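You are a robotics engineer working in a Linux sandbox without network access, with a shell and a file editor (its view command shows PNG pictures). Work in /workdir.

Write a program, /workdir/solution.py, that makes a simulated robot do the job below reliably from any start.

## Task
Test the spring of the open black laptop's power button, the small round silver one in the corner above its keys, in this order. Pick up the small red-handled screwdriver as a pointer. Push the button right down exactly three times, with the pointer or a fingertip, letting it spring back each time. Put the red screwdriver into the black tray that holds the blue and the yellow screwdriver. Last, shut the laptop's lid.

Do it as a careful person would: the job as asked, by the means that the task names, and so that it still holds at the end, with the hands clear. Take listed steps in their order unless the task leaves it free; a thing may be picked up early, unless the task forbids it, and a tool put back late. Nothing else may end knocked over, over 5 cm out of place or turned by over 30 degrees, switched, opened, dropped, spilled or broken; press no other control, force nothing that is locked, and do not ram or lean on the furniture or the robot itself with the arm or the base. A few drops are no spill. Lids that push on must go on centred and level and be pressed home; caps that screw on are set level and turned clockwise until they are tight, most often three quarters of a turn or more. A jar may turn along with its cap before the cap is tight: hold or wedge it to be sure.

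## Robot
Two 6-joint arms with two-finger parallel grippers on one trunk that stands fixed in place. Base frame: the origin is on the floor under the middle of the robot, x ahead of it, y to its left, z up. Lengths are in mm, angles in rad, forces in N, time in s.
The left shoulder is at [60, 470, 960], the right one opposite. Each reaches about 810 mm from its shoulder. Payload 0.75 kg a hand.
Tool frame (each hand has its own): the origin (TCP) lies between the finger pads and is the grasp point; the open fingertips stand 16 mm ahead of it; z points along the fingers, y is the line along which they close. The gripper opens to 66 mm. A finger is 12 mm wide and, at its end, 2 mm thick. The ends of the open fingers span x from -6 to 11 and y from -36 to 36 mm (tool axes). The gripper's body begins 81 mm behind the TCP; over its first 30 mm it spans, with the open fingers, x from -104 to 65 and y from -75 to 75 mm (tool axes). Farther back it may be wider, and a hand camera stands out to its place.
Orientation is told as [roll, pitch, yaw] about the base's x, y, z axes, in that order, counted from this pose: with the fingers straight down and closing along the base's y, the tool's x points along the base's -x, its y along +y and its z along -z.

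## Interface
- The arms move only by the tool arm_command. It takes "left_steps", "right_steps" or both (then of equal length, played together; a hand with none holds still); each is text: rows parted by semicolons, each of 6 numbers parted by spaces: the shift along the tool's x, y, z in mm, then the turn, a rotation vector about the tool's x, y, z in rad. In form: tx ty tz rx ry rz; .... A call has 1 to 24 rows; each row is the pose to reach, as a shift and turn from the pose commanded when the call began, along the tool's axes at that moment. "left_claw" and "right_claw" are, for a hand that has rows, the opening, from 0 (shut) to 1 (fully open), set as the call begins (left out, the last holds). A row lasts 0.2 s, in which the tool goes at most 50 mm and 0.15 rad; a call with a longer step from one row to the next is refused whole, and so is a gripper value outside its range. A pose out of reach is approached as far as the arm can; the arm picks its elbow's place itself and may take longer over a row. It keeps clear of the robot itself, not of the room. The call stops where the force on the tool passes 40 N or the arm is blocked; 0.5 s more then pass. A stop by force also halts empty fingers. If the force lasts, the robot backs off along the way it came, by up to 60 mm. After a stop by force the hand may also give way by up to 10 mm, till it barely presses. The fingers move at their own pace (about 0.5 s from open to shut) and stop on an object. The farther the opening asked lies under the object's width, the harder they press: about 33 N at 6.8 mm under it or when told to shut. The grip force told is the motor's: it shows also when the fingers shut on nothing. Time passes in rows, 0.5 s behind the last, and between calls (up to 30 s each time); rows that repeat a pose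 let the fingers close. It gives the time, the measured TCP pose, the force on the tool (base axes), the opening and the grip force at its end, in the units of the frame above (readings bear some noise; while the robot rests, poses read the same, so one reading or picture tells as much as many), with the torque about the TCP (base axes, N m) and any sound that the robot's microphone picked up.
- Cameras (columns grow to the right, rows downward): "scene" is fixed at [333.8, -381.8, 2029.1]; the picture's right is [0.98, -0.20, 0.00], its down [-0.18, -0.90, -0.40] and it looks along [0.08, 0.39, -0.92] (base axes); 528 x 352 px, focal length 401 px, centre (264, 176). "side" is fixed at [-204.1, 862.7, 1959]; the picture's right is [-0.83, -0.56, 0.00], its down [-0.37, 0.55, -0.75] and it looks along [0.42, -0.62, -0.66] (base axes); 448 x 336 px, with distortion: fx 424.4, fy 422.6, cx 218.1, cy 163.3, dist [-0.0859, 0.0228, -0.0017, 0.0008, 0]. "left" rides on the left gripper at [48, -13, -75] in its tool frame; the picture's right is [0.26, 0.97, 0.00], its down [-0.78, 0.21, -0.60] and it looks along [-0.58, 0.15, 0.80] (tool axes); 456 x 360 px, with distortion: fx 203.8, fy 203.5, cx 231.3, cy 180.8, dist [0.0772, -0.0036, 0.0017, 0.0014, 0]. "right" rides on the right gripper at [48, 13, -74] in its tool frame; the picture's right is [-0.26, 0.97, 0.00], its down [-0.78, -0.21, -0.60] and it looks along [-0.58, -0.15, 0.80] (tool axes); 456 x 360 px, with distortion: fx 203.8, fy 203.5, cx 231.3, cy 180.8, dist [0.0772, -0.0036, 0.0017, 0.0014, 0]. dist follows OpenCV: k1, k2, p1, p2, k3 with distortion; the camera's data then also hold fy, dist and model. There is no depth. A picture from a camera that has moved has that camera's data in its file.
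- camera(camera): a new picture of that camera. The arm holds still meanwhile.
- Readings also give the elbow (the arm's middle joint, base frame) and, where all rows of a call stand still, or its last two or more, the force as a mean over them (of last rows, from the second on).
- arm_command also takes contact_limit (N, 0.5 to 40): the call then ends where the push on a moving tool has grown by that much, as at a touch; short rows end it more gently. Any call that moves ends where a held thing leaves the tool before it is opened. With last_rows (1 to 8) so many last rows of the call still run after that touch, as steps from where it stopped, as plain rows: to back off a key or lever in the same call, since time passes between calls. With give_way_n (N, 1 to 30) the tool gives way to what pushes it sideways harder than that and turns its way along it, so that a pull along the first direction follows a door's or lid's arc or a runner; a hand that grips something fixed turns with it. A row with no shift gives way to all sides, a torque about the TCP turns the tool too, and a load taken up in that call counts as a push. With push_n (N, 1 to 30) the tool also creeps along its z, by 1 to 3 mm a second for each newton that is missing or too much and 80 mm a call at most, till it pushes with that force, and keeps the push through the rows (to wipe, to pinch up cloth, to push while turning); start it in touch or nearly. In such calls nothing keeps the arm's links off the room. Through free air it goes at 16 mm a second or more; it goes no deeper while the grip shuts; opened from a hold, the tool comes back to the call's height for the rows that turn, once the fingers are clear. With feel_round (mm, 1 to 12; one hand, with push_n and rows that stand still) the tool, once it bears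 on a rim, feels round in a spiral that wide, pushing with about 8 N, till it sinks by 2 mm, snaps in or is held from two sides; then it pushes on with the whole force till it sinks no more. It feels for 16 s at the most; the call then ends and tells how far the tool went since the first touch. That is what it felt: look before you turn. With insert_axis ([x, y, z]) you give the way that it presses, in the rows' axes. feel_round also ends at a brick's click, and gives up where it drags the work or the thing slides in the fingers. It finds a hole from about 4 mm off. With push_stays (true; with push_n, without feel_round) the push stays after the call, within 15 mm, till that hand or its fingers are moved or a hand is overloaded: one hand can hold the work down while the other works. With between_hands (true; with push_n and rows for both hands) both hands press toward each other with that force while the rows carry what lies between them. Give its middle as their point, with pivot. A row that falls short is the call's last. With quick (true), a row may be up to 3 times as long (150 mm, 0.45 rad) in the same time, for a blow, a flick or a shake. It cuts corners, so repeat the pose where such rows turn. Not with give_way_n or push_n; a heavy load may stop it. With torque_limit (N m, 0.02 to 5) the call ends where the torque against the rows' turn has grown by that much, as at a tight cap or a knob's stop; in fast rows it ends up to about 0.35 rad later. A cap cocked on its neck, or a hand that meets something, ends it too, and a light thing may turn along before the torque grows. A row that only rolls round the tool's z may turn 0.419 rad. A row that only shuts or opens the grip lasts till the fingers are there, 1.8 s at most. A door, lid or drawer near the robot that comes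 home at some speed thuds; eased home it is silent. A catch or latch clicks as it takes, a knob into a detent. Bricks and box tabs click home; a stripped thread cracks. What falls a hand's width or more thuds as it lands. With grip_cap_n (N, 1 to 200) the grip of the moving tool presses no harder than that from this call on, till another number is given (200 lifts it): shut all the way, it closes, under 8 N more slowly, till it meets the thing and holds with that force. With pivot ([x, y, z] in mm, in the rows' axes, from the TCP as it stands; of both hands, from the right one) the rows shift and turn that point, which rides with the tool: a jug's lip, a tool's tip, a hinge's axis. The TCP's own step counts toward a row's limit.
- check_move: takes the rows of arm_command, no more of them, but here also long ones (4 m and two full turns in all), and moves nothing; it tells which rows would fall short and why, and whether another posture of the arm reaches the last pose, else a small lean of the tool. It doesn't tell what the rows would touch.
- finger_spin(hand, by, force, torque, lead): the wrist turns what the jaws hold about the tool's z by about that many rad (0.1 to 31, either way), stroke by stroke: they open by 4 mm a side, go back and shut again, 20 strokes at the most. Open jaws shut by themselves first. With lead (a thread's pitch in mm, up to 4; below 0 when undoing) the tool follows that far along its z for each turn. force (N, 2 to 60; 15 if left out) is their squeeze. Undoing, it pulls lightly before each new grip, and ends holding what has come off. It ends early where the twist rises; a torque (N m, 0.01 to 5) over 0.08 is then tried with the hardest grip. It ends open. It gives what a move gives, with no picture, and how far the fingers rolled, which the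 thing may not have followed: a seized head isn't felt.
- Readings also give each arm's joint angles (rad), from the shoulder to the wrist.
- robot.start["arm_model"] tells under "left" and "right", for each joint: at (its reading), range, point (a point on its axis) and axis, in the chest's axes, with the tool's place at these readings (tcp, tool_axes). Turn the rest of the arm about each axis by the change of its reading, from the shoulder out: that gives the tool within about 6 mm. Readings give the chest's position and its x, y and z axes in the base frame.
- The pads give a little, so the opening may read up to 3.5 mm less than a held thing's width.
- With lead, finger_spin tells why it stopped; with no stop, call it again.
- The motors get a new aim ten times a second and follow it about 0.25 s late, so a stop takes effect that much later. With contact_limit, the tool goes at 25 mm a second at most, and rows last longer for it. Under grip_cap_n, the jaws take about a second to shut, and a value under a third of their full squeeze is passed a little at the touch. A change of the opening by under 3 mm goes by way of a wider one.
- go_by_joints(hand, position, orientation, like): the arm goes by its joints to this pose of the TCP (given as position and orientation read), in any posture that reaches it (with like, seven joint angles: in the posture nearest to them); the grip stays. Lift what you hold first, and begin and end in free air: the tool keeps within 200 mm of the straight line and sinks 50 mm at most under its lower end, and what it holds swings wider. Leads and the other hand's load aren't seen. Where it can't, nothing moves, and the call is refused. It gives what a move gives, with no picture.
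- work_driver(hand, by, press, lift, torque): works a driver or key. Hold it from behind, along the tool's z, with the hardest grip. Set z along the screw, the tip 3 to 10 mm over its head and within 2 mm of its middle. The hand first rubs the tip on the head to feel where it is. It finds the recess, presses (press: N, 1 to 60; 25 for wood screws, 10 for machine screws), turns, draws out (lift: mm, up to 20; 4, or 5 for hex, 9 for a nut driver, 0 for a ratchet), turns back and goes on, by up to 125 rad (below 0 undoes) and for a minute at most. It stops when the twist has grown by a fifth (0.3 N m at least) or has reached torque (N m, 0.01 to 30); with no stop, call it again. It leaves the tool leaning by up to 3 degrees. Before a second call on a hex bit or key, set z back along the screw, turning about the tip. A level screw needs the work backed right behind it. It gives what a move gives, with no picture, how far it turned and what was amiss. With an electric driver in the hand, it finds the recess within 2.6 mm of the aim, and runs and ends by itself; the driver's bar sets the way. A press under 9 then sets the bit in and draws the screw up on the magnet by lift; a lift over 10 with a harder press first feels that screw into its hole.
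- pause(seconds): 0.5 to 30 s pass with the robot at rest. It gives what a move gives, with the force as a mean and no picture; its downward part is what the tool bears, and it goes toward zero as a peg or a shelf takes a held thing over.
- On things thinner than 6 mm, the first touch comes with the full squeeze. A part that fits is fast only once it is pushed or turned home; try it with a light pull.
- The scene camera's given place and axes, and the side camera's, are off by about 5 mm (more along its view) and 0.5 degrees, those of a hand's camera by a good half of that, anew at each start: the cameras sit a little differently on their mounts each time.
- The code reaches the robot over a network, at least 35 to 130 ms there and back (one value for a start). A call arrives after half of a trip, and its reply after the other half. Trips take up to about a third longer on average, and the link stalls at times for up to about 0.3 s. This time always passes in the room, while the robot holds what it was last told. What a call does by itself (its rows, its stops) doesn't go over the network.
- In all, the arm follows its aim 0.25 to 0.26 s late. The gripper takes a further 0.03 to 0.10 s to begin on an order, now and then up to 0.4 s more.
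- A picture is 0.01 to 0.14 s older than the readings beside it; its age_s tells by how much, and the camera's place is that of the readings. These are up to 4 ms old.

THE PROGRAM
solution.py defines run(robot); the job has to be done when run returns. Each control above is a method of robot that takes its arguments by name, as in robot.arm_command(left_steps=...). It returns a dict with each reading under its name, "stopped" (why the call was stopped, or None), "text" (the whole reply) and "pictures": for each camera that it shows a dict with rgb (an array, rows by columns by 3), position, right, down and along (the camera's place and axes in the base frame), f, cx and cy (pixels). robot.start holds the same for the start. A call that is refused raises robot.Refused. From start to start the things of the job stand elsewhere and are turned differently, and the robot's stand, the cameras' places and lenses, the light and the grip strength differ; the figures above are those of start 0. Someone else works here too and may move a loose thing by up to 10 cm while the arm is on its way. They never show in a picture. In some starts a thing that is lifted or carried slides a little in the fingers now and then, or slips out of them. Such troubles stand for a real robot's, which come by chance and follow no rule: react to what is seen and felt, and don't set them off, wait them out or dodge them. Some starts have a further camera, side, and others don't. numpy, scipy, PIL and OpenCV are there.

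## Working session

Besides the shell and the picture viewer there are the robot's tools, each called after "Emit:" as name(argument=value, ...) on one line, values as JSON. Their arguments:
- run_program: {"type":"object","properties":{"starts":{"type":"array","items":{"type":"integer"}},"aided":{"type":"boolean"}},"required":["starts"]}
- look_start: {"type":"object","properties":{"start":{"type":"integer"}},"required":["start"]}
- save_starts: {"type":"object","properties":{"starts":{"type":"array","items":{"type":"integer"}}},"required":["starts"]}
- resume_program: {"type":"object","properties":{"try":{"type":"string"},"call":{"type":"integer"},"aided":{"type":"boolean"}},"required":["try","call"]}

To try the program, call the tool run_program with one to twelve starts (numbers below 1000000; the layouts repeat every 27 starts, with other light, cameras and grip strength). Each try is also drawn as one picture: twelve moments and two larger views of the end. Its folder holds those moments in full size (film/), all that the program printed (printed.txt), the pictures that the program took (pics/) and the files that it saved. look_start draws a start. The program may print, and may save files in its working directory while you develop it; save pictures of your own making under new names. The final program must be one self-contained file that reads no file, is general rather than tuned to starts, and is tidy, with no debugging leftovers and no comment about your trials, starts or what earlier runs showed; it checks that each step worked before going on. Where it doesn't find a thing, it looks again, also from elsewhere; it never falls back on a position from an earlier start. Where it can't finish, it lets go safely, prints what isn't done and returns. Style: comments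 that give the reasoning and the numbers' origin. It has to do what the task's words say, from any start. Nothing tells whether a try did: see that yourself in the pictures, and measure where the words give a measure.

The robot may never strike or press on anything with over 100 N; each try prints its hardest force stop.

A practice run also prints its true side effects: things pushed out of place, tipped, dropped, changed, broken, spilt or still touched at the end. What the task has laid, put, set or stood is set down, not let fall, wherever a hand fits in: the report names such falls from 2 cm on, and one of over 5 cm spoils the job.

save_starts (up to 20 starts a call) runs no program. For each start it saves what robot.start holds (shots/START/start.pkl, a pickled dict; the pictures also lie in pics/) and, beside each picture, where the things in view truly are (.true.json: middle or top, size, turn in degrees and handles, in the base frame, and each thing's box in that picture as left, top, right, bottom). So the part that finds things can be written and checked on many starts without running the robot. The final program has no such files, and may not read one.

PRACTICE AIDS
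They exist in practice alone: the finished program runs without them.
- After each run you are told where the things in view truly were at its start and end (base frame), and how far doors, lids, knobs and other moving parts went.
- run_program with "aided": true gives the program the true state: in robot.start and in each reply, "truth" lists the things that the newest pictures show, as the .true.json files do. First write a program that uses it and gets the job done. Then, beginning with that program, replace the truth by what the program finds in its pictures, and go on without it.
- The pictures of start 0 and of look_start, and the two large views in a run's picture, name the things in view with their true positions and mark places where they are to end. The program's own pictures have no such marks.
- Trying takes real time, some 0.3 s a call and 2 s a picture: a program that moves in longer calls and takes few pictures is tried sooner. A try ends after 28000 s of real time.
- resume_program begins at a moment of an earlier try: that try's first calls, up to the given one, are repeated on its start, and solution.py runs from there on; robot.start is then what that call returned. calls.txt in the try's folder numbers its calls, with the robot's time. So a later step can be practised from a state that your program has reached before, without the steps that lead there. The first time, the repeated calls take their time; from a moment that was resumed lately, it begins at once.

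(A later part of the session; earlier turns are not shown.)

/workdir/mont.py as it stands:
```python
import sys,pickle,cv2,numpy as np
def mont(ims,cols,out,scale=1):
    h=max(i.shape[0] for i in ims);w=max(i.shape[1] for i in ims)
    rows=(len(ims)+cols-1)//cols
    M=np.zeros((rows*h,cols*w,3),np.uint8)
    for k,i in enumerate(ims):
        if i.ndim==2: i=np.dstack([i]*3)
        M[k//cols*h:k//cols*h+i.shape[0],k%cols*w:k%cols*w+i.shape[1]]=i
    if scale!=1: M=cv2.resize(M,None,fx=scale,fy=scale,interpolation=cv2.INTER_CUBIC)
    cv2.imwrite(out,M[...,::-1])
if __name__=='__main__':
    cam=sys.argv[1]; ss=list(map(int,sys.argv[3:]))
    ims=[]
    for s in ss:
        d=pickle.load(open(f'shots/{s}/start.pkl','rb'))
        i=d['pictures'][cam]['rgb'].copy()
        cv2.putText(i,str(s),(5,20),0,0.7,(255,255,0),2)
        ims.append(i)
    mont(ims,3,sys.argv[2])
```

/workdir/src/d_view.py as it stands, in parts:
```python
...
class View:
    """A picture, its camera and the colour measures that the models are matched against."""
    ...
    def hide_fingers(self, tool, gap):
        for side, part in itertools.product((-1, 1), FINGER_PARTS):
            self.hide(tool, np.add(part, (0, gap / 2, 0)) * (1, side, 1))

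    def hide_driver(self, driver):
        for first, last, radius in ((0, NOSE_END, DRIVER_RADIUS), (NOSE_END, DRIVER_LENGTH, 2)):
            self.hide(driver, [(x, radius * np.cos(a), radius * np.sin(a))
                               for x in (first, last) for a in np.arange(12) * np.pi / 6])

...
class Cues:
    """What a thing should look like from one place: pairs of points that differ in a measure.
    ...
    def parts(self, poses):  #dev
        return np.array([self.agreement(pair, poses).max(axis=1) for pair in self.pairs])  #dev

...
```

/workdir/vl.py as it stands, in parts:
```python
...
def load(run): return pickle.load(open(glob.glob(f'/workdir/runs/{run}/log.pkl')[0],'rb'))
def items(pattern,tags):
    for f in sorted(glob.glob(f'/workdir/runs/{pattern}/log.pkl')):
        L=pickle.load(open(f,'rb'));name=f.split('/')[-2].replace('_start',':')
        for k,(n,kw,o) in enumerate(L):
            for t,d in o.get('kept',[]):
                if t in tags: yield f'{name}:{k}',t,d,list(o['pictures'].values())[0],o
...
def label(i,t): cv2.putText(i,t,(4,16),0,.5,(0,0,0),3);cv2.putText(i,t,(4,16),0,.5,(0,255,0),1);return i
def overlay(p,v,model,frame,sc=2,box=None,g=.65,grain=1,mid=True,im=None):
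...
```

```bash
cd /workdir; cat runs/018_start0/printed.txt; cut -c1-170 runs/018_start0/notes.txt | head -150; cat vl.py lv.py
```

```text
Stopped: the button does not click
Not done: 3 presses of the button (0 were heard); the red screwdriver into the tray; shutting the lid
[2] find the laptop 0.58 [523.4  78.  904.9] 3.86
[4] find the tray 0.71 [ 535.4 -123.   879.9] 1.48
[4] look_at [ 535.4 -123.   880. ] 300 75 0
[4] travel right 2 -102.91 [ 523.4 -235.4 1075.8]
[6] inspect 0.49 [ 541.7 -138.6  883.7]
[6] lanes [np.float64(-9.0), np.float64(39.0)]
[8] find the red screwdriver 0.60 [ 682.5 -362.5  886.6] 119.65
[8]    grip True (35.00 10 -12 12 30.00 24.13)
[8] travel right 2 -78.02 [ 633.  -333.3  994.4]
[10] homing 100 t=38 at [ 633.3 -333.2  995.3] err [0.3 0.1 0.9] ang 0.1 qerr [ 2  3 -7 -3  3  0] bias [-2 -1  1  2  0  1] F [-20.8, -5.5, -5.4] gap 66.0
[11]    locate the red screwdriver 0.67 [ 680.2 -364.1  886.7] [ -2.3   2.5 123.3]
[11]    locate the tray 0.57 [ 542.3 -136.8  857.2] [-4.9 -3.3  5. ]
[11]    grip True (35.00 10 -12 0 30.00 22.43)
[11]    off 6.62
[12] homing 30 t=41 at [ 648.8 -334.5  922.5] err [-0.9 -1.  -2.8] ang 0.6 qerr [-3  7 -3  1  8 -4] bias [-2 -3  2  1 -4  2] F [-7.4, -1.7, 3.5] gap 30.0
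[13]    locate the red screwdriver 0.60 [ 675.  -358.7  888. ] [ -4.2   3.  124. ]
[13]    grip True (35.00 5 -12 0 30.00 22.53)
[13]    off 5.14
[14] homing 12 t=43 at [ 650.  -330.8  908.4] err [-0.3  0.   0.5] ang 0.3 qerr [-1  4 -8  4  9 -3] bias [-1 -5  5  0 -4  3] F [-32.7, -6.2, -4.2] gap 30.0
[15]    locate the red screwdriver 0.56 [ 673.9 -358.5  888.3] [ -5.4   3.6 123.5]
[15]    grip True (35.00 5 -12 0 30.00 21.93)
[15]    off 1.00
[17]    stroke 899.80 0.76 0 [22.8, 5.4, 14.9]
[18]    stroke 899.80 5.95 0 [14.0, 3.3, 14.7]
[18] down t=47 at [ 651.6 -331.3  899.8] err [-0.4 -1.2  4.2] ang 0.2 qerr [-2 -4 -4  1  8  2] bias [-1 -5 10 -1 -8  3] F [14.0, 3.3, 14.7] gap 30.0
[19] shut t=49 at [ 651.1 -331.6  898.1] err [-0.9 -1.5  2.5] ang 0.4 qerr [-2 -4 -1 -1  6  5] bias [-1 -5 10 -1 -8  3] F [11.6, 2.1, 13.1] gap 12.0
[22]    held 0.57 [32.5  1.5 13.7] [-0.8  0.6]
[24] find the laptop 0.58 [523.5  78.  904.9] 3.87
[24] pointer (60 30 -50 13.60)
[24] travel right 3 6.31 [460.8  -1.5 989. ]
[26] homing 110 t=62 at [461.9  -5.6 984.9] err [ 1.1 -4.1 -4.1] ang 1.0 qerr [ -2  -4  13 -19 -16  10] bias [-1 -4  5  7 -2 -1] F [3.5, 0.8, 5.1] gap 12.0
[27]    held 0.60 [34.1  2.4 11.5] [-0.6  1.3]
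[27]    locate the laptop 0.44 [526.2  77.8 893.8] [-4.9 -5.6  5.6]
[27]    cap [-48.6 -94.5  54.6]
[27]    off 14.58
[27] pointer (60 30 -50 12.67)
[28] homing 90 t=64 at [466.2  17.6 966. ] err [ 0.2 -3.7 -3.9] ang 0.8 qerr [ -2  -1  12 -27  -9  24] bias [  0  -3   0  17   2 -10] F [-12.5, -13.3, 2.5] gap 12.0
[29]    held 0.60 [34.5  2.6 10. ] [-0.8  2.2]
[29]    locate the laptop 0.16 [530.6  59.  894.3] [-3.6 -6.4  5.4]
[33] find the laptop 0.58 [523.4  78.1 905. ] 3.84
[33] pointer (60 30 -50 12.30)
[34] homing 110 t=74 at [461.4   2.  987.1] err [-0.4 -0.8 -1.9] ang 0.6 qerr [-2  1  4  8  4 -1] bias [  1  -2  -3  17   1 -12] F [-13.9, -12.6, 0.5] gap 12.0
[35]    held 0.61 [34.   2.4 10.4] [-0.4  1.6]
[35]    locate the laptop 0.48 [526.5  77.1 895.3] [-4.9 -5.8  5.6]
[35]    cap [-49.1 -86.4  56.5]
[35]    off 9.53
[35] pointer (60 30 -50 12.22)
[36] homing 90 t=77 at [466.8  20.4 968.7] err [ 0.2 -1.  -1.8] ang 0.4 qerr [  0   0   2 -17  -3  18] bias [  1  -2  -4  24   2 -19] F [-11.6, -13.5, 2.1] gap 12.0
[37]    held 0.60 [34.3  2.7 10.3] [-0.5  1.9]
[37]    locate the laptop 0.27 [525.5  80.5 898.6] [-4.5 -6.   6. ]
[37]    cap [-40.1 -72.6  38.5]
[37]    off 4.65
[38] homing 50 t=79 at [480.9  54.2 956. ] err [-0.6 -0.4 -1.9] ang 0.3 qerr [ 0  2  2 -6  0  3] bias [  1  -3  -5  26   2 -20] F [-15.8, -14.9, 2.1] gap 12.0
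[39]    held 0.62 [34.7  2.8  9.9] [-0.5  2.1]
[39]    locate the laptop 0.27 [525.8  83.6 900.3] [-4.1 -6.1  6.2]
[39]    cap [-24.6 -42.2  25.3]
[39]    off 4.24
[40] homing 20 t=82 at [493.7  80.4 946.1] err [-0.  -0.4 -1.8] ang 0.6 qerr [ -1   4  -5 -21   8  14] bias [  1  -4  -3  30  -1 -26] F [-17.2, -17.7, 0.7] gap 12.0
[41]    held 0.57 [34.1  2.7 10. ] [-0.5  2.1]
[41]    locate the laptop 0.23 [524.7  82.8 903.3] [-4.7 -6.4  5. ]
[41]    cap [ -8.7 -15.5  12.9]
[41]    off 2.55
[42] homing 0 t=84 at [499.7  94.6 941.1] err [-0.7 -0.5 -1.7] ang 0.5 qerr [ -2   2   2   6   7 -14] bias [  2  -5  -3  27  -4 -21] F [-16.8, -19.0, 0.6] gap 12.0
[43]    held 0.54 [34.6  2.9 10. ] [-0.5  2. ]
[43]    locate the laptop 0.20 [524.7  83.9 903.2] [-2.6 -6.9  5.8]
[47] find the laptop 0.57 [523.5  78.2 904.7] 3.95
[47] pointer (60 30 -50 12.16)
[47] homing 110 t=89 at [459.5  21.6 999. ] err [-2.6 18.7  9.7] ang 8.4 qerr [  43   21  -75 -257  -24  135] bias [  1  -6  -2  26  -1 -17] F [14.1, 13.6, -5.2] gap 12.0
[48]    held 0.61 [34.6  2.7  9.7] [-0.4  1.8]
[48]    locate the laptop 0.49 [529.7  79.3 900.5] [-4.3 -5.9  5.7]
[48]    cap [-47.4 -71.4  68.5]
[48]    off 15.17
[48] pointer (60 30 -50 11.97)
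[49] homing 90 t=95 at [469.6  23.5 976.9] err [-0.2 -0.2  1.7] ang 0.2 qerr [-1 -3  1  0  2 -3] bias [  2  -5  -3  26  -2 -16] F [-13.7, -10.9, 3.6] gap 12.0
[50]    held 0.61 [34.2  2.7 10.1] [-0.4  2. ]
[50]    locate the laptop 0.38 [526.8  79.9 898.7] [-4.6 -6.   5.7]
[50]    cap [-37.  -69.6  46.7]
[50]    off 3.06
[51] homing 50 t=97 at [482.6  53.5 957.6] err [-0.2 -1.  -0.3] ang 0.2 qerr [ -2  -2   7  17  -2 -17] bias [ 2 -4 -6 19 -2 -9] F [-15.0, -14.6, 1.5] gap 12.0
[52]    held 0.63 [34.1  2.3 10.2] [-0.4  1.6]
[52]    locate the laptop 0.30 [525.6  82.5 901. ] [-4.1 -6.1  6. ]
[52]    cap [-22.2 -41.6  26.6]
[52]    off 3.10
[53] homing 20 t=99 at [492.8  79.  948.3] err [-0.6 -0.1  0.3] ang 0.2 qerr [  0  -1   0 -10   1  11] bias [  2  -3  -6  23  -2 -14] F [-16.2, -16.5, 1.1] gap 12.0
[54]    held 0.60 [34.2  2.5 10.7] [-0.3  1.5]
[54]    locate the laptop 0.25 [525.9  85.3 901.6] [-3.6 -6.1  6.9]
[54]    cap [-11.1 -18.4  16.7]
[54]    off 2.67
[55] homing 0 t=102 at [500.6  96.9 940.6] err [-0.9  0.  -0.9] ang 0.0 qerr [ 0 -2  6  4 -5 -5] bias [  2  -3  -8  21  -1 -12] F [-18.8, -18.9, 1.4] gap 12.0
[56]    held 0.53 [34.5  2.3 10.2] [-0.3  1.7]
[56]    locate the laptop 0.20 [525.5  85.6 902.5] [-1.1 -7.1  7.3]
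[60] find the laptop 0.57 [523.6  78.2 904.8] 3.96
[60] pointer (60 30 -50 12.55)
[60] homing 110 t=107 at [459.2  25.2 998. ] err [-2.7 22.5  9. ] ang 7.6 qerr [  48   31  -85 -257  -28  154] bias [  1  -4  -6  24   1 -16] F [15.6, 15.9, -2.9] gap 12.
[61]    held 0.62 [34.3  2.4 10.4] [-0.3  1.4]
[61]    locate the laptop 0.51 [530.   79.9 900.5] [-4.3 -6.   5.7]
[61]    cap [-47.7 -67.2  67.7]
[61]    off 18.67
[61] pointer (60 30 -50 12.32)
[62] homing 90 t=114 at [469.   22.7 975.9] err [-0.8 -0.7  0.9] ang 0.2 qerr [ 0 -3  4  0  2  2] bias [  1  -3  -6  24   0 -17] F [-13.4, -11.2, 4.2] gap 12.0
[63]    held 0.61 [34.   2.5 10.5] [-0.3  1.6]
[63]    locate the laptop 0.37 [526.7  79.7 898.8] [-4.6 -6.   5.8]
[63]    cap [-37.7 -69.5  45.6]
[63]    off 2.58
[64] homing 50 t=116 at [482.2  53.6 957.9] err [-0.4 -0.2 -0. ] ang 0.1 qerr [ 0 -2  2  3 -1 -1] bias [  1  -2  -7  23   0 -17] F [-14.8, -14.5, 3.8] gap 12.0
[65]    held 0.63 [34.3  2.7  9.7] [-0.5  2.4]
[65]    locate the laptop 0.30 [526.2  83.8 900.2] [-4.  -6.   6.4]
[65]    cap [-23.9 -43.   27.5]
[65]    off 4.44
[66] homing 20 t=118 at [494.2  80.  946.2] err [-0.1 -0.7 -1.3] ang 0.2 qerr [ 0  0  4 -2 -2 -3] bias [  1  -2  -9  24   1 -16] F [-16.6, -17.4, 1.5] gap 12.0
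[67]    held 0.58 [34.3  2.5  9.3] [-0.4  2.5]
[67]    locate the laptop 0.24 [525.5  84.5 902. ] [-4.3 -6.2  5.9]
[67]    cap [ -9.3 -17.9  14.7]
[67]    off 2.66
[68] homing 0 t=120 at [501.7  96.9 940.1] err [ 0.4 -0.3 -1. ] ang 0.4 qerr [-2  5 -7 -1  9 -4] bias [  2  -4  -6  24  -2 -14] F [-18.4, -19.8, 1.5] gap 12.0
[69]    held 0.55 [34.3  2.5  9.8] [-0.3  2. ]
[69]    locate the laptop 0.21 [525.2  84.7 902.7] [-1.7 -7.   7.2]
[74]    laying (0 0 -20 21.72)
[74] travel right 2 -21.01 [ 653.8 -331.3  950.2]
[77]    stroke 901.30 3.18 0 [6.5, 0.0, 5.4]
[78]    stroke 899.00 5.29 0 [-5.7, -1.3, 5.2]
[78] down t=140 at [ 653.7 -328.5  899. ] err [-0.1  2.8  3.8] ang 1.0 qerr [  0   1 -12  11  11 -14] bias [ 1 -5  1 11 -5 -6] F [-5.7, -1.3, 5.2] gap 12.0
[82] travel right 2 -52.26 [ 309.9 -470.2 1110. ]
[86] travel left 2 -104.87 [ 309.9  469.8 1110. ]
import glob,pickle,sys,time
def src(*names): return ''.join(open(f'/workdir/src/{f}.py').read() for f in names)
exec(src('a_head','b_arm','c_room','d_view','d2_models'))
def note(*a): pass
from mont import mont
np.set_printoptions(precision=2,suppress=True,linewidth=200)
def load(run): return pickle.load(open(glob.glob(f'/workdir/runs/{run}/log.pkl')[0],'rb'))
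def items(pattern,tags):
    for f in sorted(glob.glob(f'/workdir/runs/{pattern}/log.pkl')):
        L=pickle.load(open(f,'rb'));name=f.split('/')[-2].replace('_start',':')
        for k,(n,kw,o) in enumerate(L):
            for t,d in o.get('kept',[]):
                if t in tags: yield f'{name}:{k}',t,d,list(o['pictures'].values())[0],o
def bright(p,g=.65): return np.ascontiguousarray((255*(p['rgb']/255.)**g).astype(np.uint8))
def label(i,t): cv2.putText(i,t,(4,16),0,.5,(0,0,0),3);cv2.putText(i,t,(4,16),0,.5,(0,255,0),1);return i
def overlay(p,v,model,frame,sc=2,box=None,g=.65,grain=1,mid=True,im=None):
    if im is None:
        im=bright(p,g); im[v.hidden>0]//=2
        im=cv2.resize(im,None,fx=sc,fy=sc,interpolation=cv2.INTER_CUBIC)
    c=Cues(v,model,frame,grain)
    for w,m,k,hi,lo,_ in c.pairs:
        near=np.linalg.norm(hi-lo,axis=1).mean()<2.2*c.step*np.linalg.norm(hi-c.eye,axis=1).mean() and mid
        for pts,col in ([((hi+lo)/2,(0,255,0))] if near else [(hi,(255,0,255)),(lo,(0,200,255))]):
            u,w_=v.pixels(frame[None],pts)
            for a,b in zip(u[0],w_[0]):
                if a!=-99: cv2.circle(im,(int(((a+.5)*sc-.5)*8),int(((b+.5)*sc-.5)*8)),8,col,-1,cv2.LINE_AA,3)
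    if box is not None: im=np.ascontiguousarray(im[int(box[1]*sc):int(box[3]*sc),int(box[0]*sc):int(box[2]*sc)])
    return im
def dpose(a,b):
    d=inverse(a)@b; return np.r_[d[:3,3],np.degrees(Rotation.from_matrix(d[:3,:3]).as_rotvec())]
import pickle,sys,cv2,numpy as np
from mont import mont
def load(run):
    import glob
    return pickle.load(open(glob.glob(f'/workdir/runs/{run}*/log.pkl')[0],'rb'))
if __name__=='__main__':
    L=load(sys.argv[1]); cols=int(sys.argv[2]); sc=float(sys.argv[3]); ks=list(map(int,sys.argv[4:]))
    ims=[]
    for k,(n,kw,o) in enumerate(L):
        if k==0 or (ks and k not in ks): continue
        for p in o['pictures'].values():
            i=cv2.resize(p['rgb'],None,fx=sc,fy=sc,interpolation=cv2.INTER_CUBIC)
            i=(255*(i/255.)**0.75).astype(np.uint8)
            cv2.putText(i,str(k),(5,20),0,0.7,(0,255,0),2); ims.append(i)
    mont(ims,cols,'/workdir/v/z.png')
```

```bash
cd /workdir; export OMP_NUM_THREADS=1 OPENBLAS_NUM_THREADS=1; cat > t13.py <<'E'
from vl import *
import sys
ims=[]
for name,t,d,p,o in items(sys.argv[1],['locate']):
    if d['thing']!='the laptop': continue
    if len(sys.argv)>2 and name.split(':')[-1] not in sys.argv[2:]: continue
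    v=View(p,True)
    if d['held'] is not None: v.hide_driver(d['tool']@d['held'])
    v.hide_fingers(d['tool'],d['gap'])
    c=Cues(v,keys_model,d['found'],1)
    print(name,round(d['score'],2),c.parts(d['found'][None]).ravel())
    ims.append(label(overlay(p,v,keys_model,d['found'],sc=1.6),name+' %.2f'%d['score']))
mont(ims[:6],2,'v/z.png')
E
python t13.py 018_start0 27 29 39 43
```

```text
018:0:27 0.44 [0.4  0.35 0.77 0.39]
018:0:29 0.16 [0.11 0.1  0.38 0.18]
018:0:39 0.27 [0.13 0.12 0.77 0.38]
018:0:43 0.2 [0.04 0.04 0.69 0.34]
```

View /workdir/v/z.png

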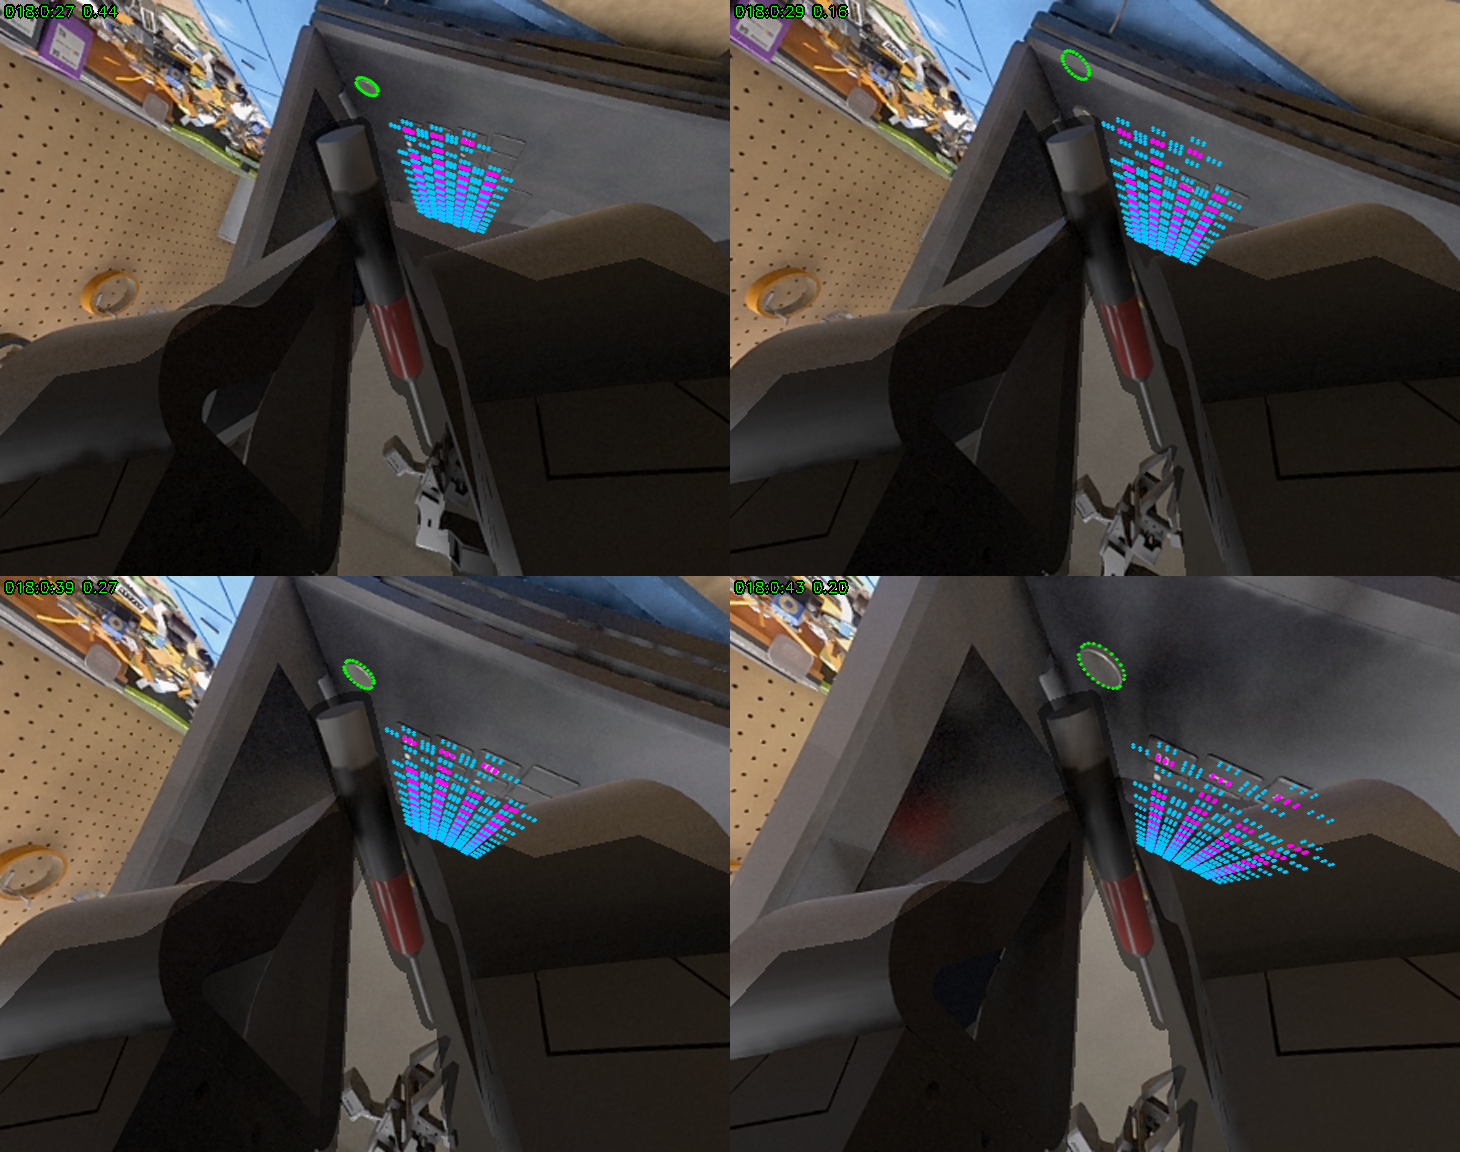

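```bash
cd /workdir; cat runs/018_start26/printed.txt; cut -c1-190 runs/018_start26/notes.txt | head -90; ls runs/018_start26 runs/018_start26/film
```

```text
Stopped: the red screwdriver is nowhere to be seen
Not done: 3 presses of the button (0 were heard); the red screwdriver into the tray; shutting the lid
[2] find the laptop 0.46 [430.6 -26.3 906. ] 3.87
[4] find the tray 0.64 [ 443.3 -209.2  880.1] 0.39
[4] look_at [ 443.3 -209.2  880. ] 300 75 0
[4] travel right 2 -104.11 [ 427.6 -321.2 1075.8]
[6] inspect 0.54 [ 448.6 -205.   870.9]
[6] lanes [np.float64(15.0), np.float64(-33.0)]
[8] find the red screwdriver 0.59 [ 390.5 -488.8  886.2] 99.70
[8]    grip True (35.00 0 0 0 30.00 26.00)
[8] travel right 2 -87.39 [ 384.6 -454.3  996. ]
[9] homing 100 t=35 at [ 383.6 -454.8  999.6] err [-1.  -0.5  3.6] ang 0.9 qerr [ -2 -15   5  -2  -6   0] bias [ 0  8 -5  1 -2 -1] F [15.8, 1.2, 3.5] gap 66.1
[10]    locate the red screwdriver 0.69 [ 390.1 -483.9  885. ] [-0.1  0.2 94.9]
[10]    grip True (35.00 0 0 0 30.00 24.59)
[10]    off 9.35
[11]    !! None ['heard: thud']
[11] homing 30 t=38 at [ 387.1 -448.2  924.5] err [-0.   0.9 -0.1] ang 0.5 qerr [ 1  0  1  3 -4  4] bias [ 0  8 -5  1  0 -2] F [2.8, -1.1, 6.5] gap 30.1
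[12]    locate the red screwdriver 0.10 [ 367.1 -467.7  900.3] [ 3.4  4.7 90.9]
[12]    search 0.12 [ 363.4 -286.   907. ]
[16] find the red screwdriver 0.22 [ 514.2 -244.5  886.3] -56.85
[16] look_at [ 386.3 -439.1  884.9] 300 75 0
[16] travel right 2 -86.29 [ 318.5 -529.6 1080.7]
[19] find the red screwdriver 0.25 [ 567.3 -496.1  899.1] -134.77
[19] look_at [ 470. -250.  880.] 300 75 0
[19] travel right 2 -117.75 [ 442.6 -359.7 1075.8]
[23] find the red screwdriver 0.45 [695.9  45.1 886.5] 81.14
[23] find the red screwdriver 0.41 [ 691.6 -587.2  908. ] -19.72
[23] look_at [450.  50. 880.] 300 60 -25
[23] travel right 3 -23.54 [ 380.   -82.3 1049.5]
[27] find the red screwdriver 0.45 [695.9  45.1 886.4] 81.13
[27] find the red screwdriver 0.36 [610.7 -44.8 866.1] -140.85
[27] look_at [ 500. -500.  880.] 300 75 0
[27] travel right 3 -15.96 [ 418.5 -578.4 1075.8]
[32] find the red screwdriver 0.45 [695.9  45.  886.5] 81.11
[32] find the red screwdriver 0.35 [ 760.4 -528.2  908.5] -27.95
[32] look_at [ 650. -300.  880.] 300 75 0
[32] travel right 2 -141.81 [ 600.2 -401.5 1075.8]
[36] find the red screwdriver 0.45 [695.8  45.2 886.4] 81.11
[36] find the red screwdriver 0.40 [ 804.  -618.3  916.8] 160.21
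[38] travel right 2 -188.09 [ 310.  -470.1 1109.8]
[41] travel left 2 -138.92 [ 310.   469.9 1109.8]
runs/018_start26:
calls.txt
film
film.png
log.pkl
notes.txt
pics
printed.txt
solution.py

runs/018_start26/film:
00_0s.png
01_10s.png
02_21s.png
03_35s.png
04_43s.png
05_55s.png
06_55s.png
07_68s.png
08_84s.png
09_96s.png
10_107s.png
11_118s.png
```

```bash
cd /workdir; for s in 5 9 16 3; do echo == $s; grep -E "SLIP|!!|pressed|lifted|pointer|grip |closed|keys|stowed|inside|lanes|laying" runs/018_start$s/notes.txt | cut -c1-150 | uniq -f1; done
```

```text
== 5
[6] lanes [np.float64(18.0), np.float64(-33.0)]
[8]    grip True (35.00 0 12 0 30.00 5.80)
[10]    grip True (35.00 0 6 0 30.00 7.85)
[12]    grip True (35.00 0 6 0 30.00 9.00)
[14]    grip True (35.00 0 6 0 30.00 9.54)
[23] pointer (60 30 -30 8.04)
[27] pointer (60 30 -30 5.59)
[36]    !! None ['heard: click']
[37] pressed 1 [-0.9 -1.3 -1.2]
[38] lifted 1 [-0.3 -1.3  8. ]
[40]    !! None ['heard: click']
[41] pressed 2 [ 0.4 -0.1 -1.2]
[42] lifted 2 [0.3 0.2 7.9]
[44]    !! None ['heard: click']
[45] pressed 3 [ 0.5 -0.4 -1.3]
[46] lifted 3 [0.6 0.1 7.4]
[48]    laying (180 0 0 18.36)
[51]    laying (180 0 0 17.49)
[53]    laying (180 0 0 17.82)
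[55]    laying (180 0 0 17.88)
[60] inside [ 76.3 -10.   11.1] [-77.6  -7.9  11.8]
[68] stowed 0.66
[68] inside [ 71.1 -10.4  14. ] [-82.8  -8.6  10.5]
[87] closed True t=183 at [403.6 171.4 927.4] err [-0.4  0.1 -4.9] ang 0.8 qerr [  1   7  11 -21 -12  15] bias [ 1  1 -3 -9  2  4] F [-8.1, 7.6, 16.8]
[93] keys 0.06
== 9
[6] lanes [np.float64(15.0), np.float64(-33.0)]
[8]    grip True (35.00 0 0 0 30.00 26.00)
[11]    grip True (35.00 0 0 0 30.00 24.56)
[13]    grip True (35.00 0 0 0 30.00 24.23)
[15]    grip True (35.00 0 0 0 30.00 23.98)
[23] pointer (60 35 -50 10.31)
[26] pointer (60 30 -30 9.79)
[35]    !! None ['heard: click']
[36] pressed 1 [ 2.  -0.5 -1.4]
[37] lifted 1 [ 1.8 -0.1  8.1]
[40]    !! None ['heard: click']
[41] pressed 2 [-1.3 -2.4 -1.4]
[42] lifted 2 [-2.2 -1.1  9.8]
[44]    !! None ['heard: click']
[45] pressed 3 [-1.6 -1.7 -0.8]
[46] lifted 3 [-2.1 -1.9  9.1]
[48]    laying (180 0 0 16.87)
[51]    laying (180 0 0 18.01)
[53]    laying (180 0 0 17.73)
[55]    laying (180 0 0 18.04)
[57]    laying (180 0 0 18.09)
[63] inside [ 76.4 -10.2  12.3] [-77.6  -8.8  11.5]
[72] stowed 0.62
[72] inside [ 71.  -10.8  14.7] [-82.9 -10.3  12. ]
[88] closed True t=195 at [391.7 163.5 938.8] err [2.  0.  6.5] ang 1.5 qerr [  5 -13   3 -18  -8  13] bias [ 1  3 -5 -8  4  3] F [-7.3, 10.6, 21.4] g
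[94] keys 0.05
== 16
[10] lanes [np.float64(15.0), np.float64(-33.0)]
[12]    grip True (35.00 0 0 0 30.00 26.00)
[14]    grip True (35.00 0 0 0 30.00 23.89)
[16]    grip True (35.00 0 0 0 30.00 24.67)
[18]    grip True (35.00 0 0 0 30.00 25.96)
[26] pointer (65 30 -50 11.80)
[29] pointer (65 30 -50 10.96)
[38]    !! None ['heard: click']
[39] pressed 1 [-0.1  1.  -1.3]
[40] lifted 1 [0.4 1.3 8. ]
[43]    !! None ['heard: click']
[44] pressed 2 [-3.6 -2.5 -1.1]
[45] lifted 2 [-3.1 -2.9  8.5]
[48]    !! None ['heard: click']
[49] pressed 3 [-2.   1.2 -0.9]
[50] lifted 3 [-1.7  1.2  7.9]
[52]    laying (180 0 0 18.07)
[55]    laying (180 0 0 18.57)
[57]    laying (180 0 0 18.47)
[59]    laying (180 0 0 18.76)
[63] inside [76.5 -9.9 15. ] [-77.5 -10.3  12.9]
[71] stowed 0.69
[71] inside [68.8 -5.4 16.7] [-85.2  -5.6  14.1]
[88] closed True t=198 at [396.3 170.7 934.1] err [ 0.2 -0.5  1.8] ang 0.8 qerr [  3  -5   6 -17  -6  19] bias [ 0  3 -1 -8  3  3] F [-7.0, 6.8, 19.2]
[94] keys 0.06
== 3
[6] lanes [np.float64(-12.0), np.float64(39.0)]
[8]    grip True (35.00 0 12 0 30.00 24.13)
[11]    grip True (35.00 -5 12 0 30.00 23.24)
[13]    grip True (35.00 -5 12 0 30.00 22.64)
[15]    grip True (35.00 0 12 0 30.00 22.22)
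[25] pointer (60 25 -30 13.31)
[30] pointer (60 30 -50 14.88)
[42] pointer (60 30 -50 14.62)
[44] pointer (65 25 -40 12.01)
[53]    !! None ['heard: click']
[54] pressed 1 [-0.7  2.1 -0.7]
[55] lifted 1 [ 0.1  1.7 11.4]
[58]    !! None ['heard: click']
[59] pressed 2 [-3.3 -1.7 -1.6]
[60] lifted 2 [-2.  -1.9 10.6]
[62]    !! None ['heard: click']
[63] pressed 3 [-2.  -2.3 -1.6]
[64] lifted 3 [-1.7 -2.5  7.5]
[66]    laying (180 0 0 15.27)
[69]    laying (180 0 0 17.21)
[71]    laying (180 0 0 17.29)
[73]    laying (180 0 0 17.59)
[77] inside [77.4 10.3 13.5] [-76.6   9.9  14.6]
[85] stowed 0.69
[85] inside [76.1 14.1 13.4] [-77.9  12.4  13.8]
[102] closed True t=218 at [401.2 171.1 933.6] err [0.7 0.5 1.3] ang 0.9 qerr [  2  -6   8 -19 -10  18] bias [ 2  1 -2 -8  2  4] F [-3.3, 6.7, 20.2] g
[108] keys 0.05
```

```bash
cd /workdir; export OMP_NUM_THREADS=1 OPENBLAS_NUM_THREADS=1; python lv.py 018_start26 3 1.2 7 8 10 12 14 15; cat runs/018_start26/calls.txt | head -16 | cut -c1-200; python - <<'E'
from vl import *
L=load('018_start26')
for k in (9,11): print(L[k][0],L[k][1]); print(L[k][2]['text'][:900])
E
```

```text
1 0.0 s camera
2 0.1 s camera
3 10.3 s camera
4 10.4 s camera
5 21.1 s arm_command
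6 21.1 s camera
7 23.9 s camera
8 24.0 s camera
9 35.0 s arm_command
10 35.0 s camera
11 37.8 s arm_command
12 37.8 s camera
13 40.9 s arm_command
14 42.9 s arm_command
15 42.9 s camera
16 43.0 s camera
arm_command {'right_steps': '3.28474 -3.12828 0.27852 0.00528 0.00738 -0.00465; 5.84949 -5.92374 -1.92945 0.01158 0.00551 -0.03168; 9.87479 -9.59120 -5.48459 0.01801 0.00166 -0.07479; 15.39518 -14.57136 -8.45240 0.02565 0.00124 -0.13299; 22.15563 -21.18311 -4.79896 0.02801 0.01854 -0.20346; 30.20706 -28.58794 -0.68152 0.02852 0.03878 -0.28505; 39.37728 -36.45123 3.73136 0.02630 0.06122 -0.37526; 49.43712 -44.43750 8.27111 0.02071 0.08489 -0.47130; 60.10181 -52.23335 12.77848 0.01147 0.10872 -0.57022; 71.03910 -59.56746 17.11081 -0.00125 0.13162 -0.66899; 81.88330 -66.22518 21.14675 -0.01684 0.15263 -0.76458; 92.25362 -72.05580 24.78831 -0.03431 0.17099 -0.85411; 101.77455 -76.97177 27.96054 -0.05241 0.18623 -0.93486; 110.09562 -80.94046 30.60924 -0.06972 0.19822 -1.00444; 116.90881 -83.97015 32.69758 -0.08489 0.20706 -1.06078; 121.96230 -86.09276 34.20221 -0.09668 0.21303 -1.10224; 125.07025 -87.34641 35.10952 -0.10415 0.21644 -1.12760; 126.11898 -87.76063 35.41264 -0.10671 0.21755 -1.13614; 126.11898 -87.76063 35.41264 -0.10671 0.21755 -1.13614', 'right_claw': 1.0}
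clock: 35.0
left_position: [300.2, 470.5, 1158.1]
left_orientation: [-0.002, 0.008, 0.0]
left_force: [0.4, 0.3, -0.3]
left_torque: [0.03, -0.02, 0.02]
left_finger_gap: 66.1
left_gripper_force: 0.2
left_joint angles: [-0.003, -0.335, 0.0, 1.585, 0.002, 1.902, -0.003]
left_elbow: [17.1, 469.8, 1263.0]
right_position: [383.6, -454.8, 999.6]
right_orientation: [-0.016, 0.002, 1.738]
right_force: [15.8, 1.2, 3.5]
right_torque: [0.02, 0.42, -0.04]
right_finger_gap: 66.1
right_gripper_force: 0.1
right_joint angles: [0.047, -0.105, 0.0, 1.895, -0.002, 1.335, -1.691]
right_elbow: [88.0, -469.0, 1265.0]
right joints allow a turn about the tool's z of: [4.712, -1.222]
chest position: [0.0, -0.1, 959.8]
chest axes: [[1.0, 0.0, 0.0], [0.0, 1.0, 0.0], [0.0, 0.0, 1.0]]
arm_command {'right_steps': '-1.41471 -1.32014 10.53289 -0.01987 -0.00314 0.00887; -2.24532 -1.52337 18.96454 -0.02703 -0.00574 0.01654; -3.53598 -1.62992 28.91277 -0.02897 -0.00857 0.02843; -4.82978 -1.72514 41.11247 -0.03156 -0.01055 0.04275; -5.83929 -1.78379 54.09287 -0.03451 -0.01077 0.05742; -6.78383 -1.84041 66.28625 -0.03730 -0.01090 0.07121; -7.55093 -1.88784 76.22345 -0.03958 -0.01094 0.08247; -8.05024 -1.91949 82.70811 -0.04106 -0.01095 0.08983; -8.22339 -1.93061 84.95996 -0.04158 -0.01095 0.09238; -8.22339 -1.93061 84.95996 -0.04158 -0.01095 0.09238', 'right_claw': 0.45454545454545453}
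clock: 37.8
left_position: [300.2, 470.5, 1158.1]
left_orientation: [-0.002, 0.008, 0.0]
left_force: [-0.2, -0.6, 0.4]
left_torque: [0.01, -0.01, -0.01]
left_finger_gap: 66.1
left_gripper_force: 0.0
left_joint angles: [-0.003, -0.335, 0.0, 1.585, 0.002, 1.902, -0.003]
left_elbow: [18.2, 470.0, 1263.0]
right_position: [387.1, -448.2, 924.5]
right_orientation: [-0.003, -0.003, 1.649]
right_force: [2.8, -1.1, 6.5]
right_torque: [-0.04, 0.4, 0.02]
right_finger_gap: 30.1
right_gripper_force: 0.1
right_joint angles: [0.065, 0.0, 0.0, 2.04, 0.003, 1.098, -1.588]
right_elbow: [118.8, -465.9, 1260.0]
right joints allow a turn about the tool's z of: [4.538, -1.396]
chest position: [0.0, -0.1, 959.8]
chest axes: [[1.0, 0.0, 0.0], [0.0, 1.0, 0.0], [0.0, 0.0, 1.0]]
heard: thud
```

View /workdir/v/z.png

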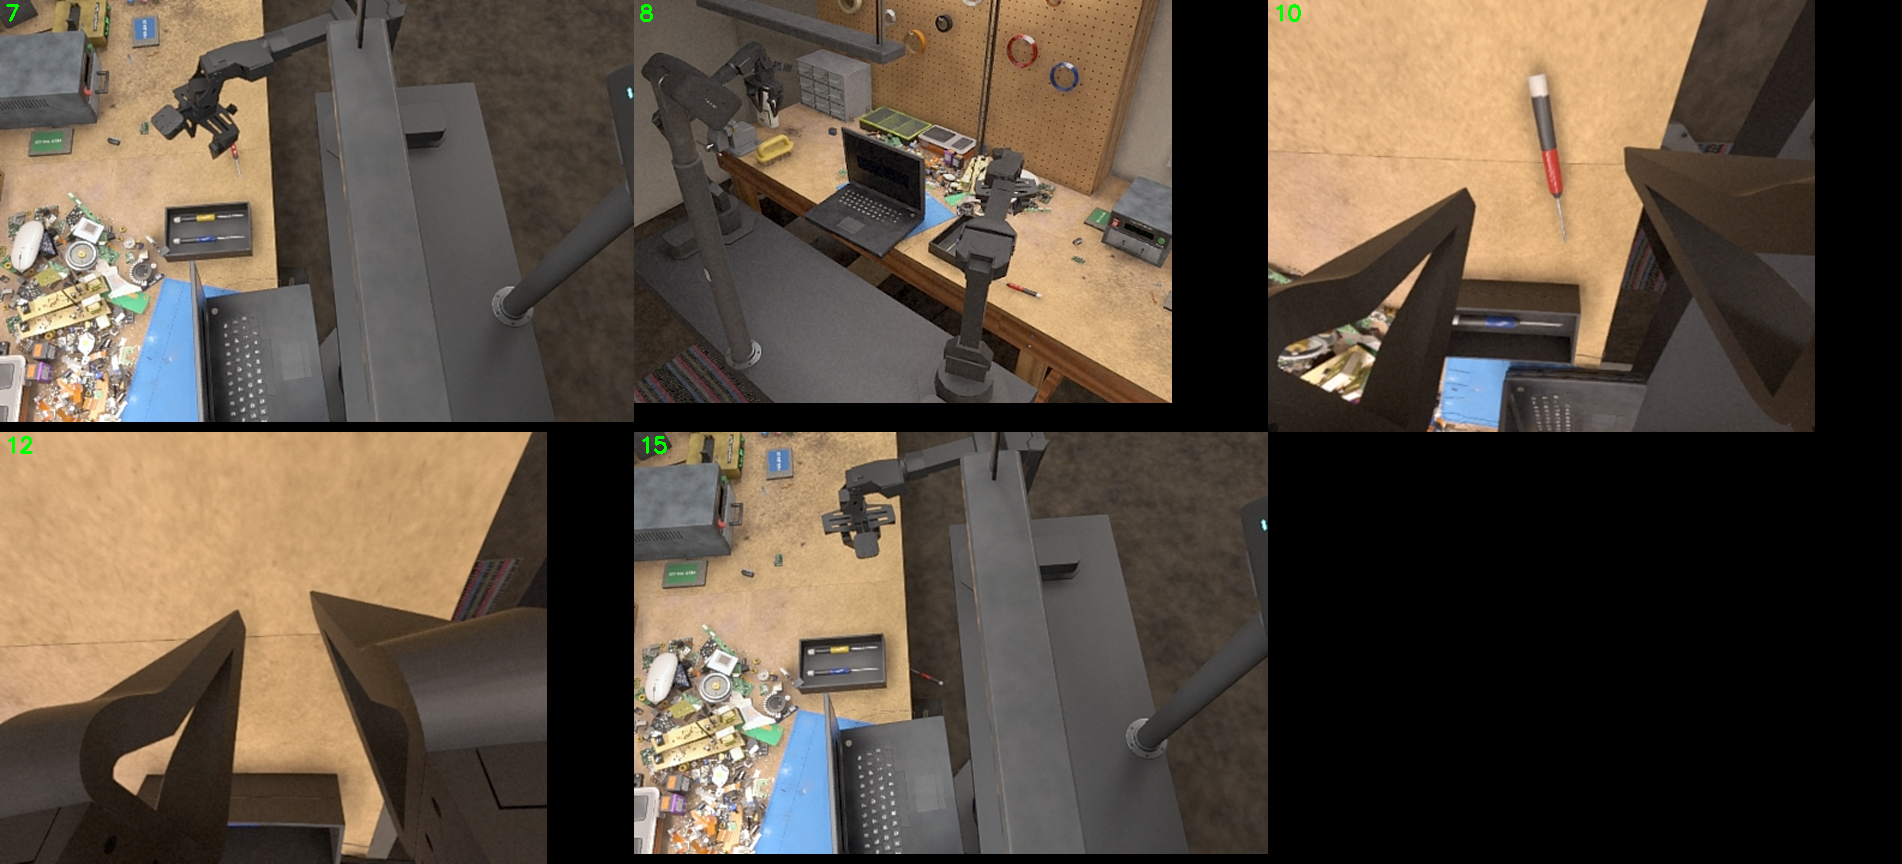

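```bash
cd /workdir; export OMP_NUM_THREADS=1 OPENBLAS_NUM_THREADS=1; ls -d runs/*start26; cut -c1-200 runs/012_start26/notes.txt | head -40; cat runs/012_start26/printed.txt | head -30; python - <<'E'
from vl import *
L=load('012_start26')
for k,(n,kw,o) in enumerate(L[:30]):
    t=[x for x in o.get('truth',[]) or [] if 'red' in str(x.get('name'))]
    print(k,n,o.get('clock'),o.get('right_position'),o.get('right_finger_gap'),[l for l in o.get('text','').splitlines() if l.startswith('heard')],t and {a:b for a,b in t[0].items() if a in('middle','turn','turn_deg','top')})
E
```

```text
runs/012_start26
runs/018_start26
[1] grip True (35.00 0 0 0) 3.41
[1] travel right 2 -87.11
[4] grip True (35.00 0 0 0) 0.01
[4] homing 100 0.00 0.00 t=7 at [ 388.7 -450.3  996.7] err [-2.3 -0.1  0.7] ang 0.2 qerr [-1 -8  8  0 -2 -4] bias [ 0  3 -3  0  1  2] F [2.7, -0.4, 7.1] gap 30.1
[6] grip True (35.00 0 0 0) 0.00
[6] homing 30 0.00 0.00 t=9 at [ 390.3 -450.   926.7] err [-0.7  0.2  0.7] ang 0.2 qerr [-1 -3  1  0 -2  1] bias [ 0  5 -3  0  1  1] F [2.8, 0.1, 7.1] gap 30.1
[8] grip True (35.00 0 0 0) 0.01
[8] homing 12 0.00 0.00 t=11 at [ 390.  -450.   909.3] err [-1.   0.2  1.3] ang 0.2 qerr [-1 -4  0  0  3 -4] bias [ 0  6 -3  0  0  1] F [2.5, 0.1, 7.7] gap 30.1
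[10]    stroke 896.30 0.18 0 [-3.4, -0.1, 5.7]
[11]    stroke 896.20 4.08 0 [-6.5, -0.1, 9.1]
[12]    stroke 896.20 7.06 0 [-10.8, -0.9, 18.2]
[13] down t=18 at [ 389.2 -450.2  896.1] err [-1.8  0.   0.1] ang 0.9 qerr [ 1  5 -7 -3 17  7] bias [ 0  8 -6  0  3  0] F [-5.6, -1.1, 6.2] gap 30.2
[15] shut t=19 at [ 389.3 -450.   895.9] err [-1.7  0.2 -0.1] ang 0.8 qerr [ 3  5 -5 -5 15  8] bias [ 0  8 -6  0  3  0] F [1.9, -0.8, 7.6] gap 11.9
Traceback (most recent call last):
  File "solution.py", line 777, in run
    Aided(Spy(robot)).run()
    ~~~~~~~~~~~~~~~~~~~~~^^
  File "solution.py", line 701, in run
    self.pick_up()
    ~~~~~~~~~~~~^^
  File "solution.py", line 582, in pick_up
    self.right.lift(15)
    ~~~~~~~~~~~~~~~^^^^
  File "solution.py", line 308, in lift
    self.stroke(height + max(slack, 0), step=6.0)
    ~~~~~~~~~~~^^^^^^^^^^^^^^^^^^^^^^^^^^^^^^^^^^
  File "solution.py", line 281, in stroke
    return self.send([self.aim + change * k / count for k in range(1, count + 1)])
           ~~~~~~~~~^^^^^^^^^^^^^^^^^^^^^^^^^^^^^^^^^^^^^^^^^^^^^^^^^^^^^^^^^^^^^^
  File "solution.py", line 255, in send
    self.check_grip()
    ~~~~~~~~~~~~~~~^^
  File "solution.py", line 264, in check_grip
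    raise Dropped
<run_path>.Dropped
0 start 0.0 [300.1, -470.3, 1158.5] 66.1 [] []
1 camera None None None [] []
2 arm_command 4.8 [373.2, -456.7, 1043.5] 30.1 [] []
3 arm_command 7.1 [388.7, -450.3, 996.7] 30.1 [] []
4 camera None None None [] []
5 arm_command 9.2 [390.3, -450.0, 926.7] 30.1 [] []
6 camera None None None [] []
7 arm_command 10.6 [390.0, -450.0, 909.3] 30.1 [] []
8 camera None None None [] []
9 arm_command 12.1 [390.0, -450.3, 901.4] 30.1 [] []
10 arm_command 13.4 [388.9, -450.2, 896.3] 30.1 [] []
11 arm_command 14.8 [389.0, -450.3, 896.2] 30.1 [] []
12 arm_command 16.3 [389.2, -450.3, 896.2] 30.2 [] []
13 arm_command 17.7 [389.2, -450.2, 896.1] 30.2 [] []
14 camera None None None [] []
15 arm_command 19.3 [389.3, -450.0, 895.9] 11.9 [] []
16 arm_command 21.0 [392.2, -449.5, 912.0] 0.0 [] []
```

View /workdir/runs/018_start26/film.png

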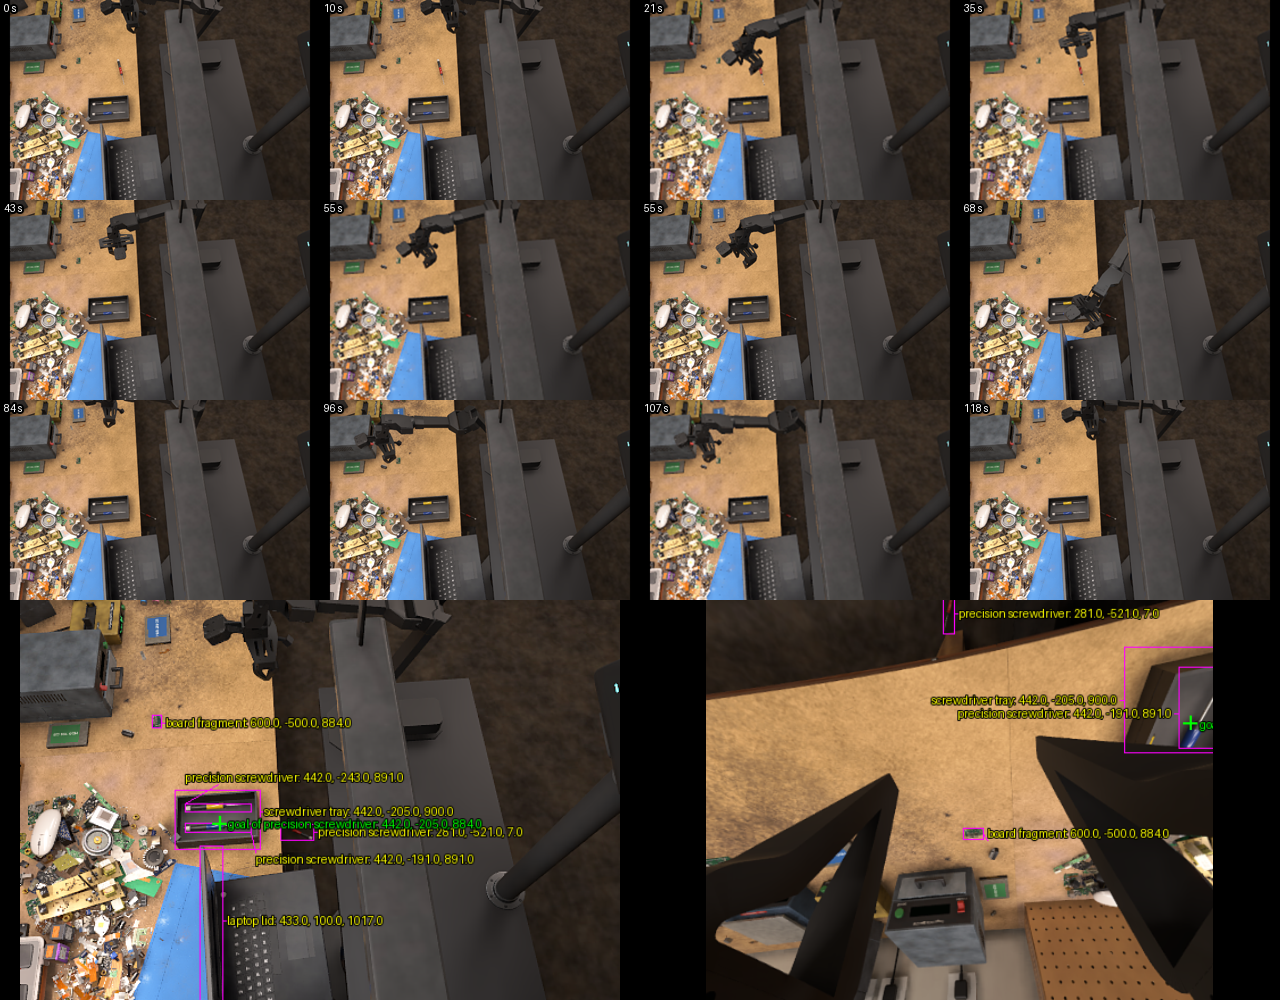

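```bash
cd /workdir; cat dev/slip1.py; head -c 300 dev/model.py; cp solution.py /tmp/dev_solution.py
cat > solution.py <<'E'
import numpy as np, pickle
def run(robot):
    LOG=[("start",{},dict(robot.start))]
    def show(tag):
        for cam in ("right","scene"):
            o=robot.camera(camera=cam); LOG.append(("camera",{},dict(o)))
        print(tag,[ (t.get('middle'),t.get('turn')) for t in o.get("truth",[]) if 'screwdriver' in str(t.get('name',t)) and 'tray' not in str(t.get('name',t))])
    show("start")
    for k in range(8):
        o=robot.arm_command(right_steps="-1 -0.2 10.5 0 0 0.01",right_claw=0.4545)
        print(o["clock"],o["right_position"],[l for l in o["text"].splitlines() if l.startswith("heard")])
        show(k)
    pickle.dump(LOG,open("log.pkl","wb"))
E
```

```text
def run(robot):
    robot.start.setdefault("arm_model", ARM_MODEL)
    robot.start.setdefault("pictures", {})
    L=Spy(robot)
    job=Job(L); arm=job.right
    arm.stroke(2); arm.aim=arm.joints
    job.held=pose((32.5,-0.7,8),FINGERS_DOWN); arm.holding=True
    try:
        for k in range(10):
            job.look()
            arm.move(shifted(arm.tool,12*UP),step=4)
            note(k,arm.tool[:3,3],arm.gap)
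        for k in range(3):
            for s in (-1,1):
                arm.move(shifted(arm.tool,s*90*UP),step=25)
                job.look()
                note(k,arm.tool[:3,3],arm.gap)
    except Slipped: note("slipped",arm.tool[:3,3])
    pickle.dump(LOG, open("log.pkl", "wb"))
ARM_MODEL={'left': {'at': [-0.00244, -0.33545, 0.0, 1.58458, 0.0007, 1.90101, -0.00384], 'range': [[-3.05433, 3.05433], [-1.81514, 1.22173], [0.0, 0.0], [0.03491, 3.10669], [-3.05433, 3.05433], [-1.8326, 2.19911], [-3.05433, 3.05433]], 'point': [[60.0, 470.0, -48.0], [60.0, 470.0, 0.0], [60.0, 470.0
```

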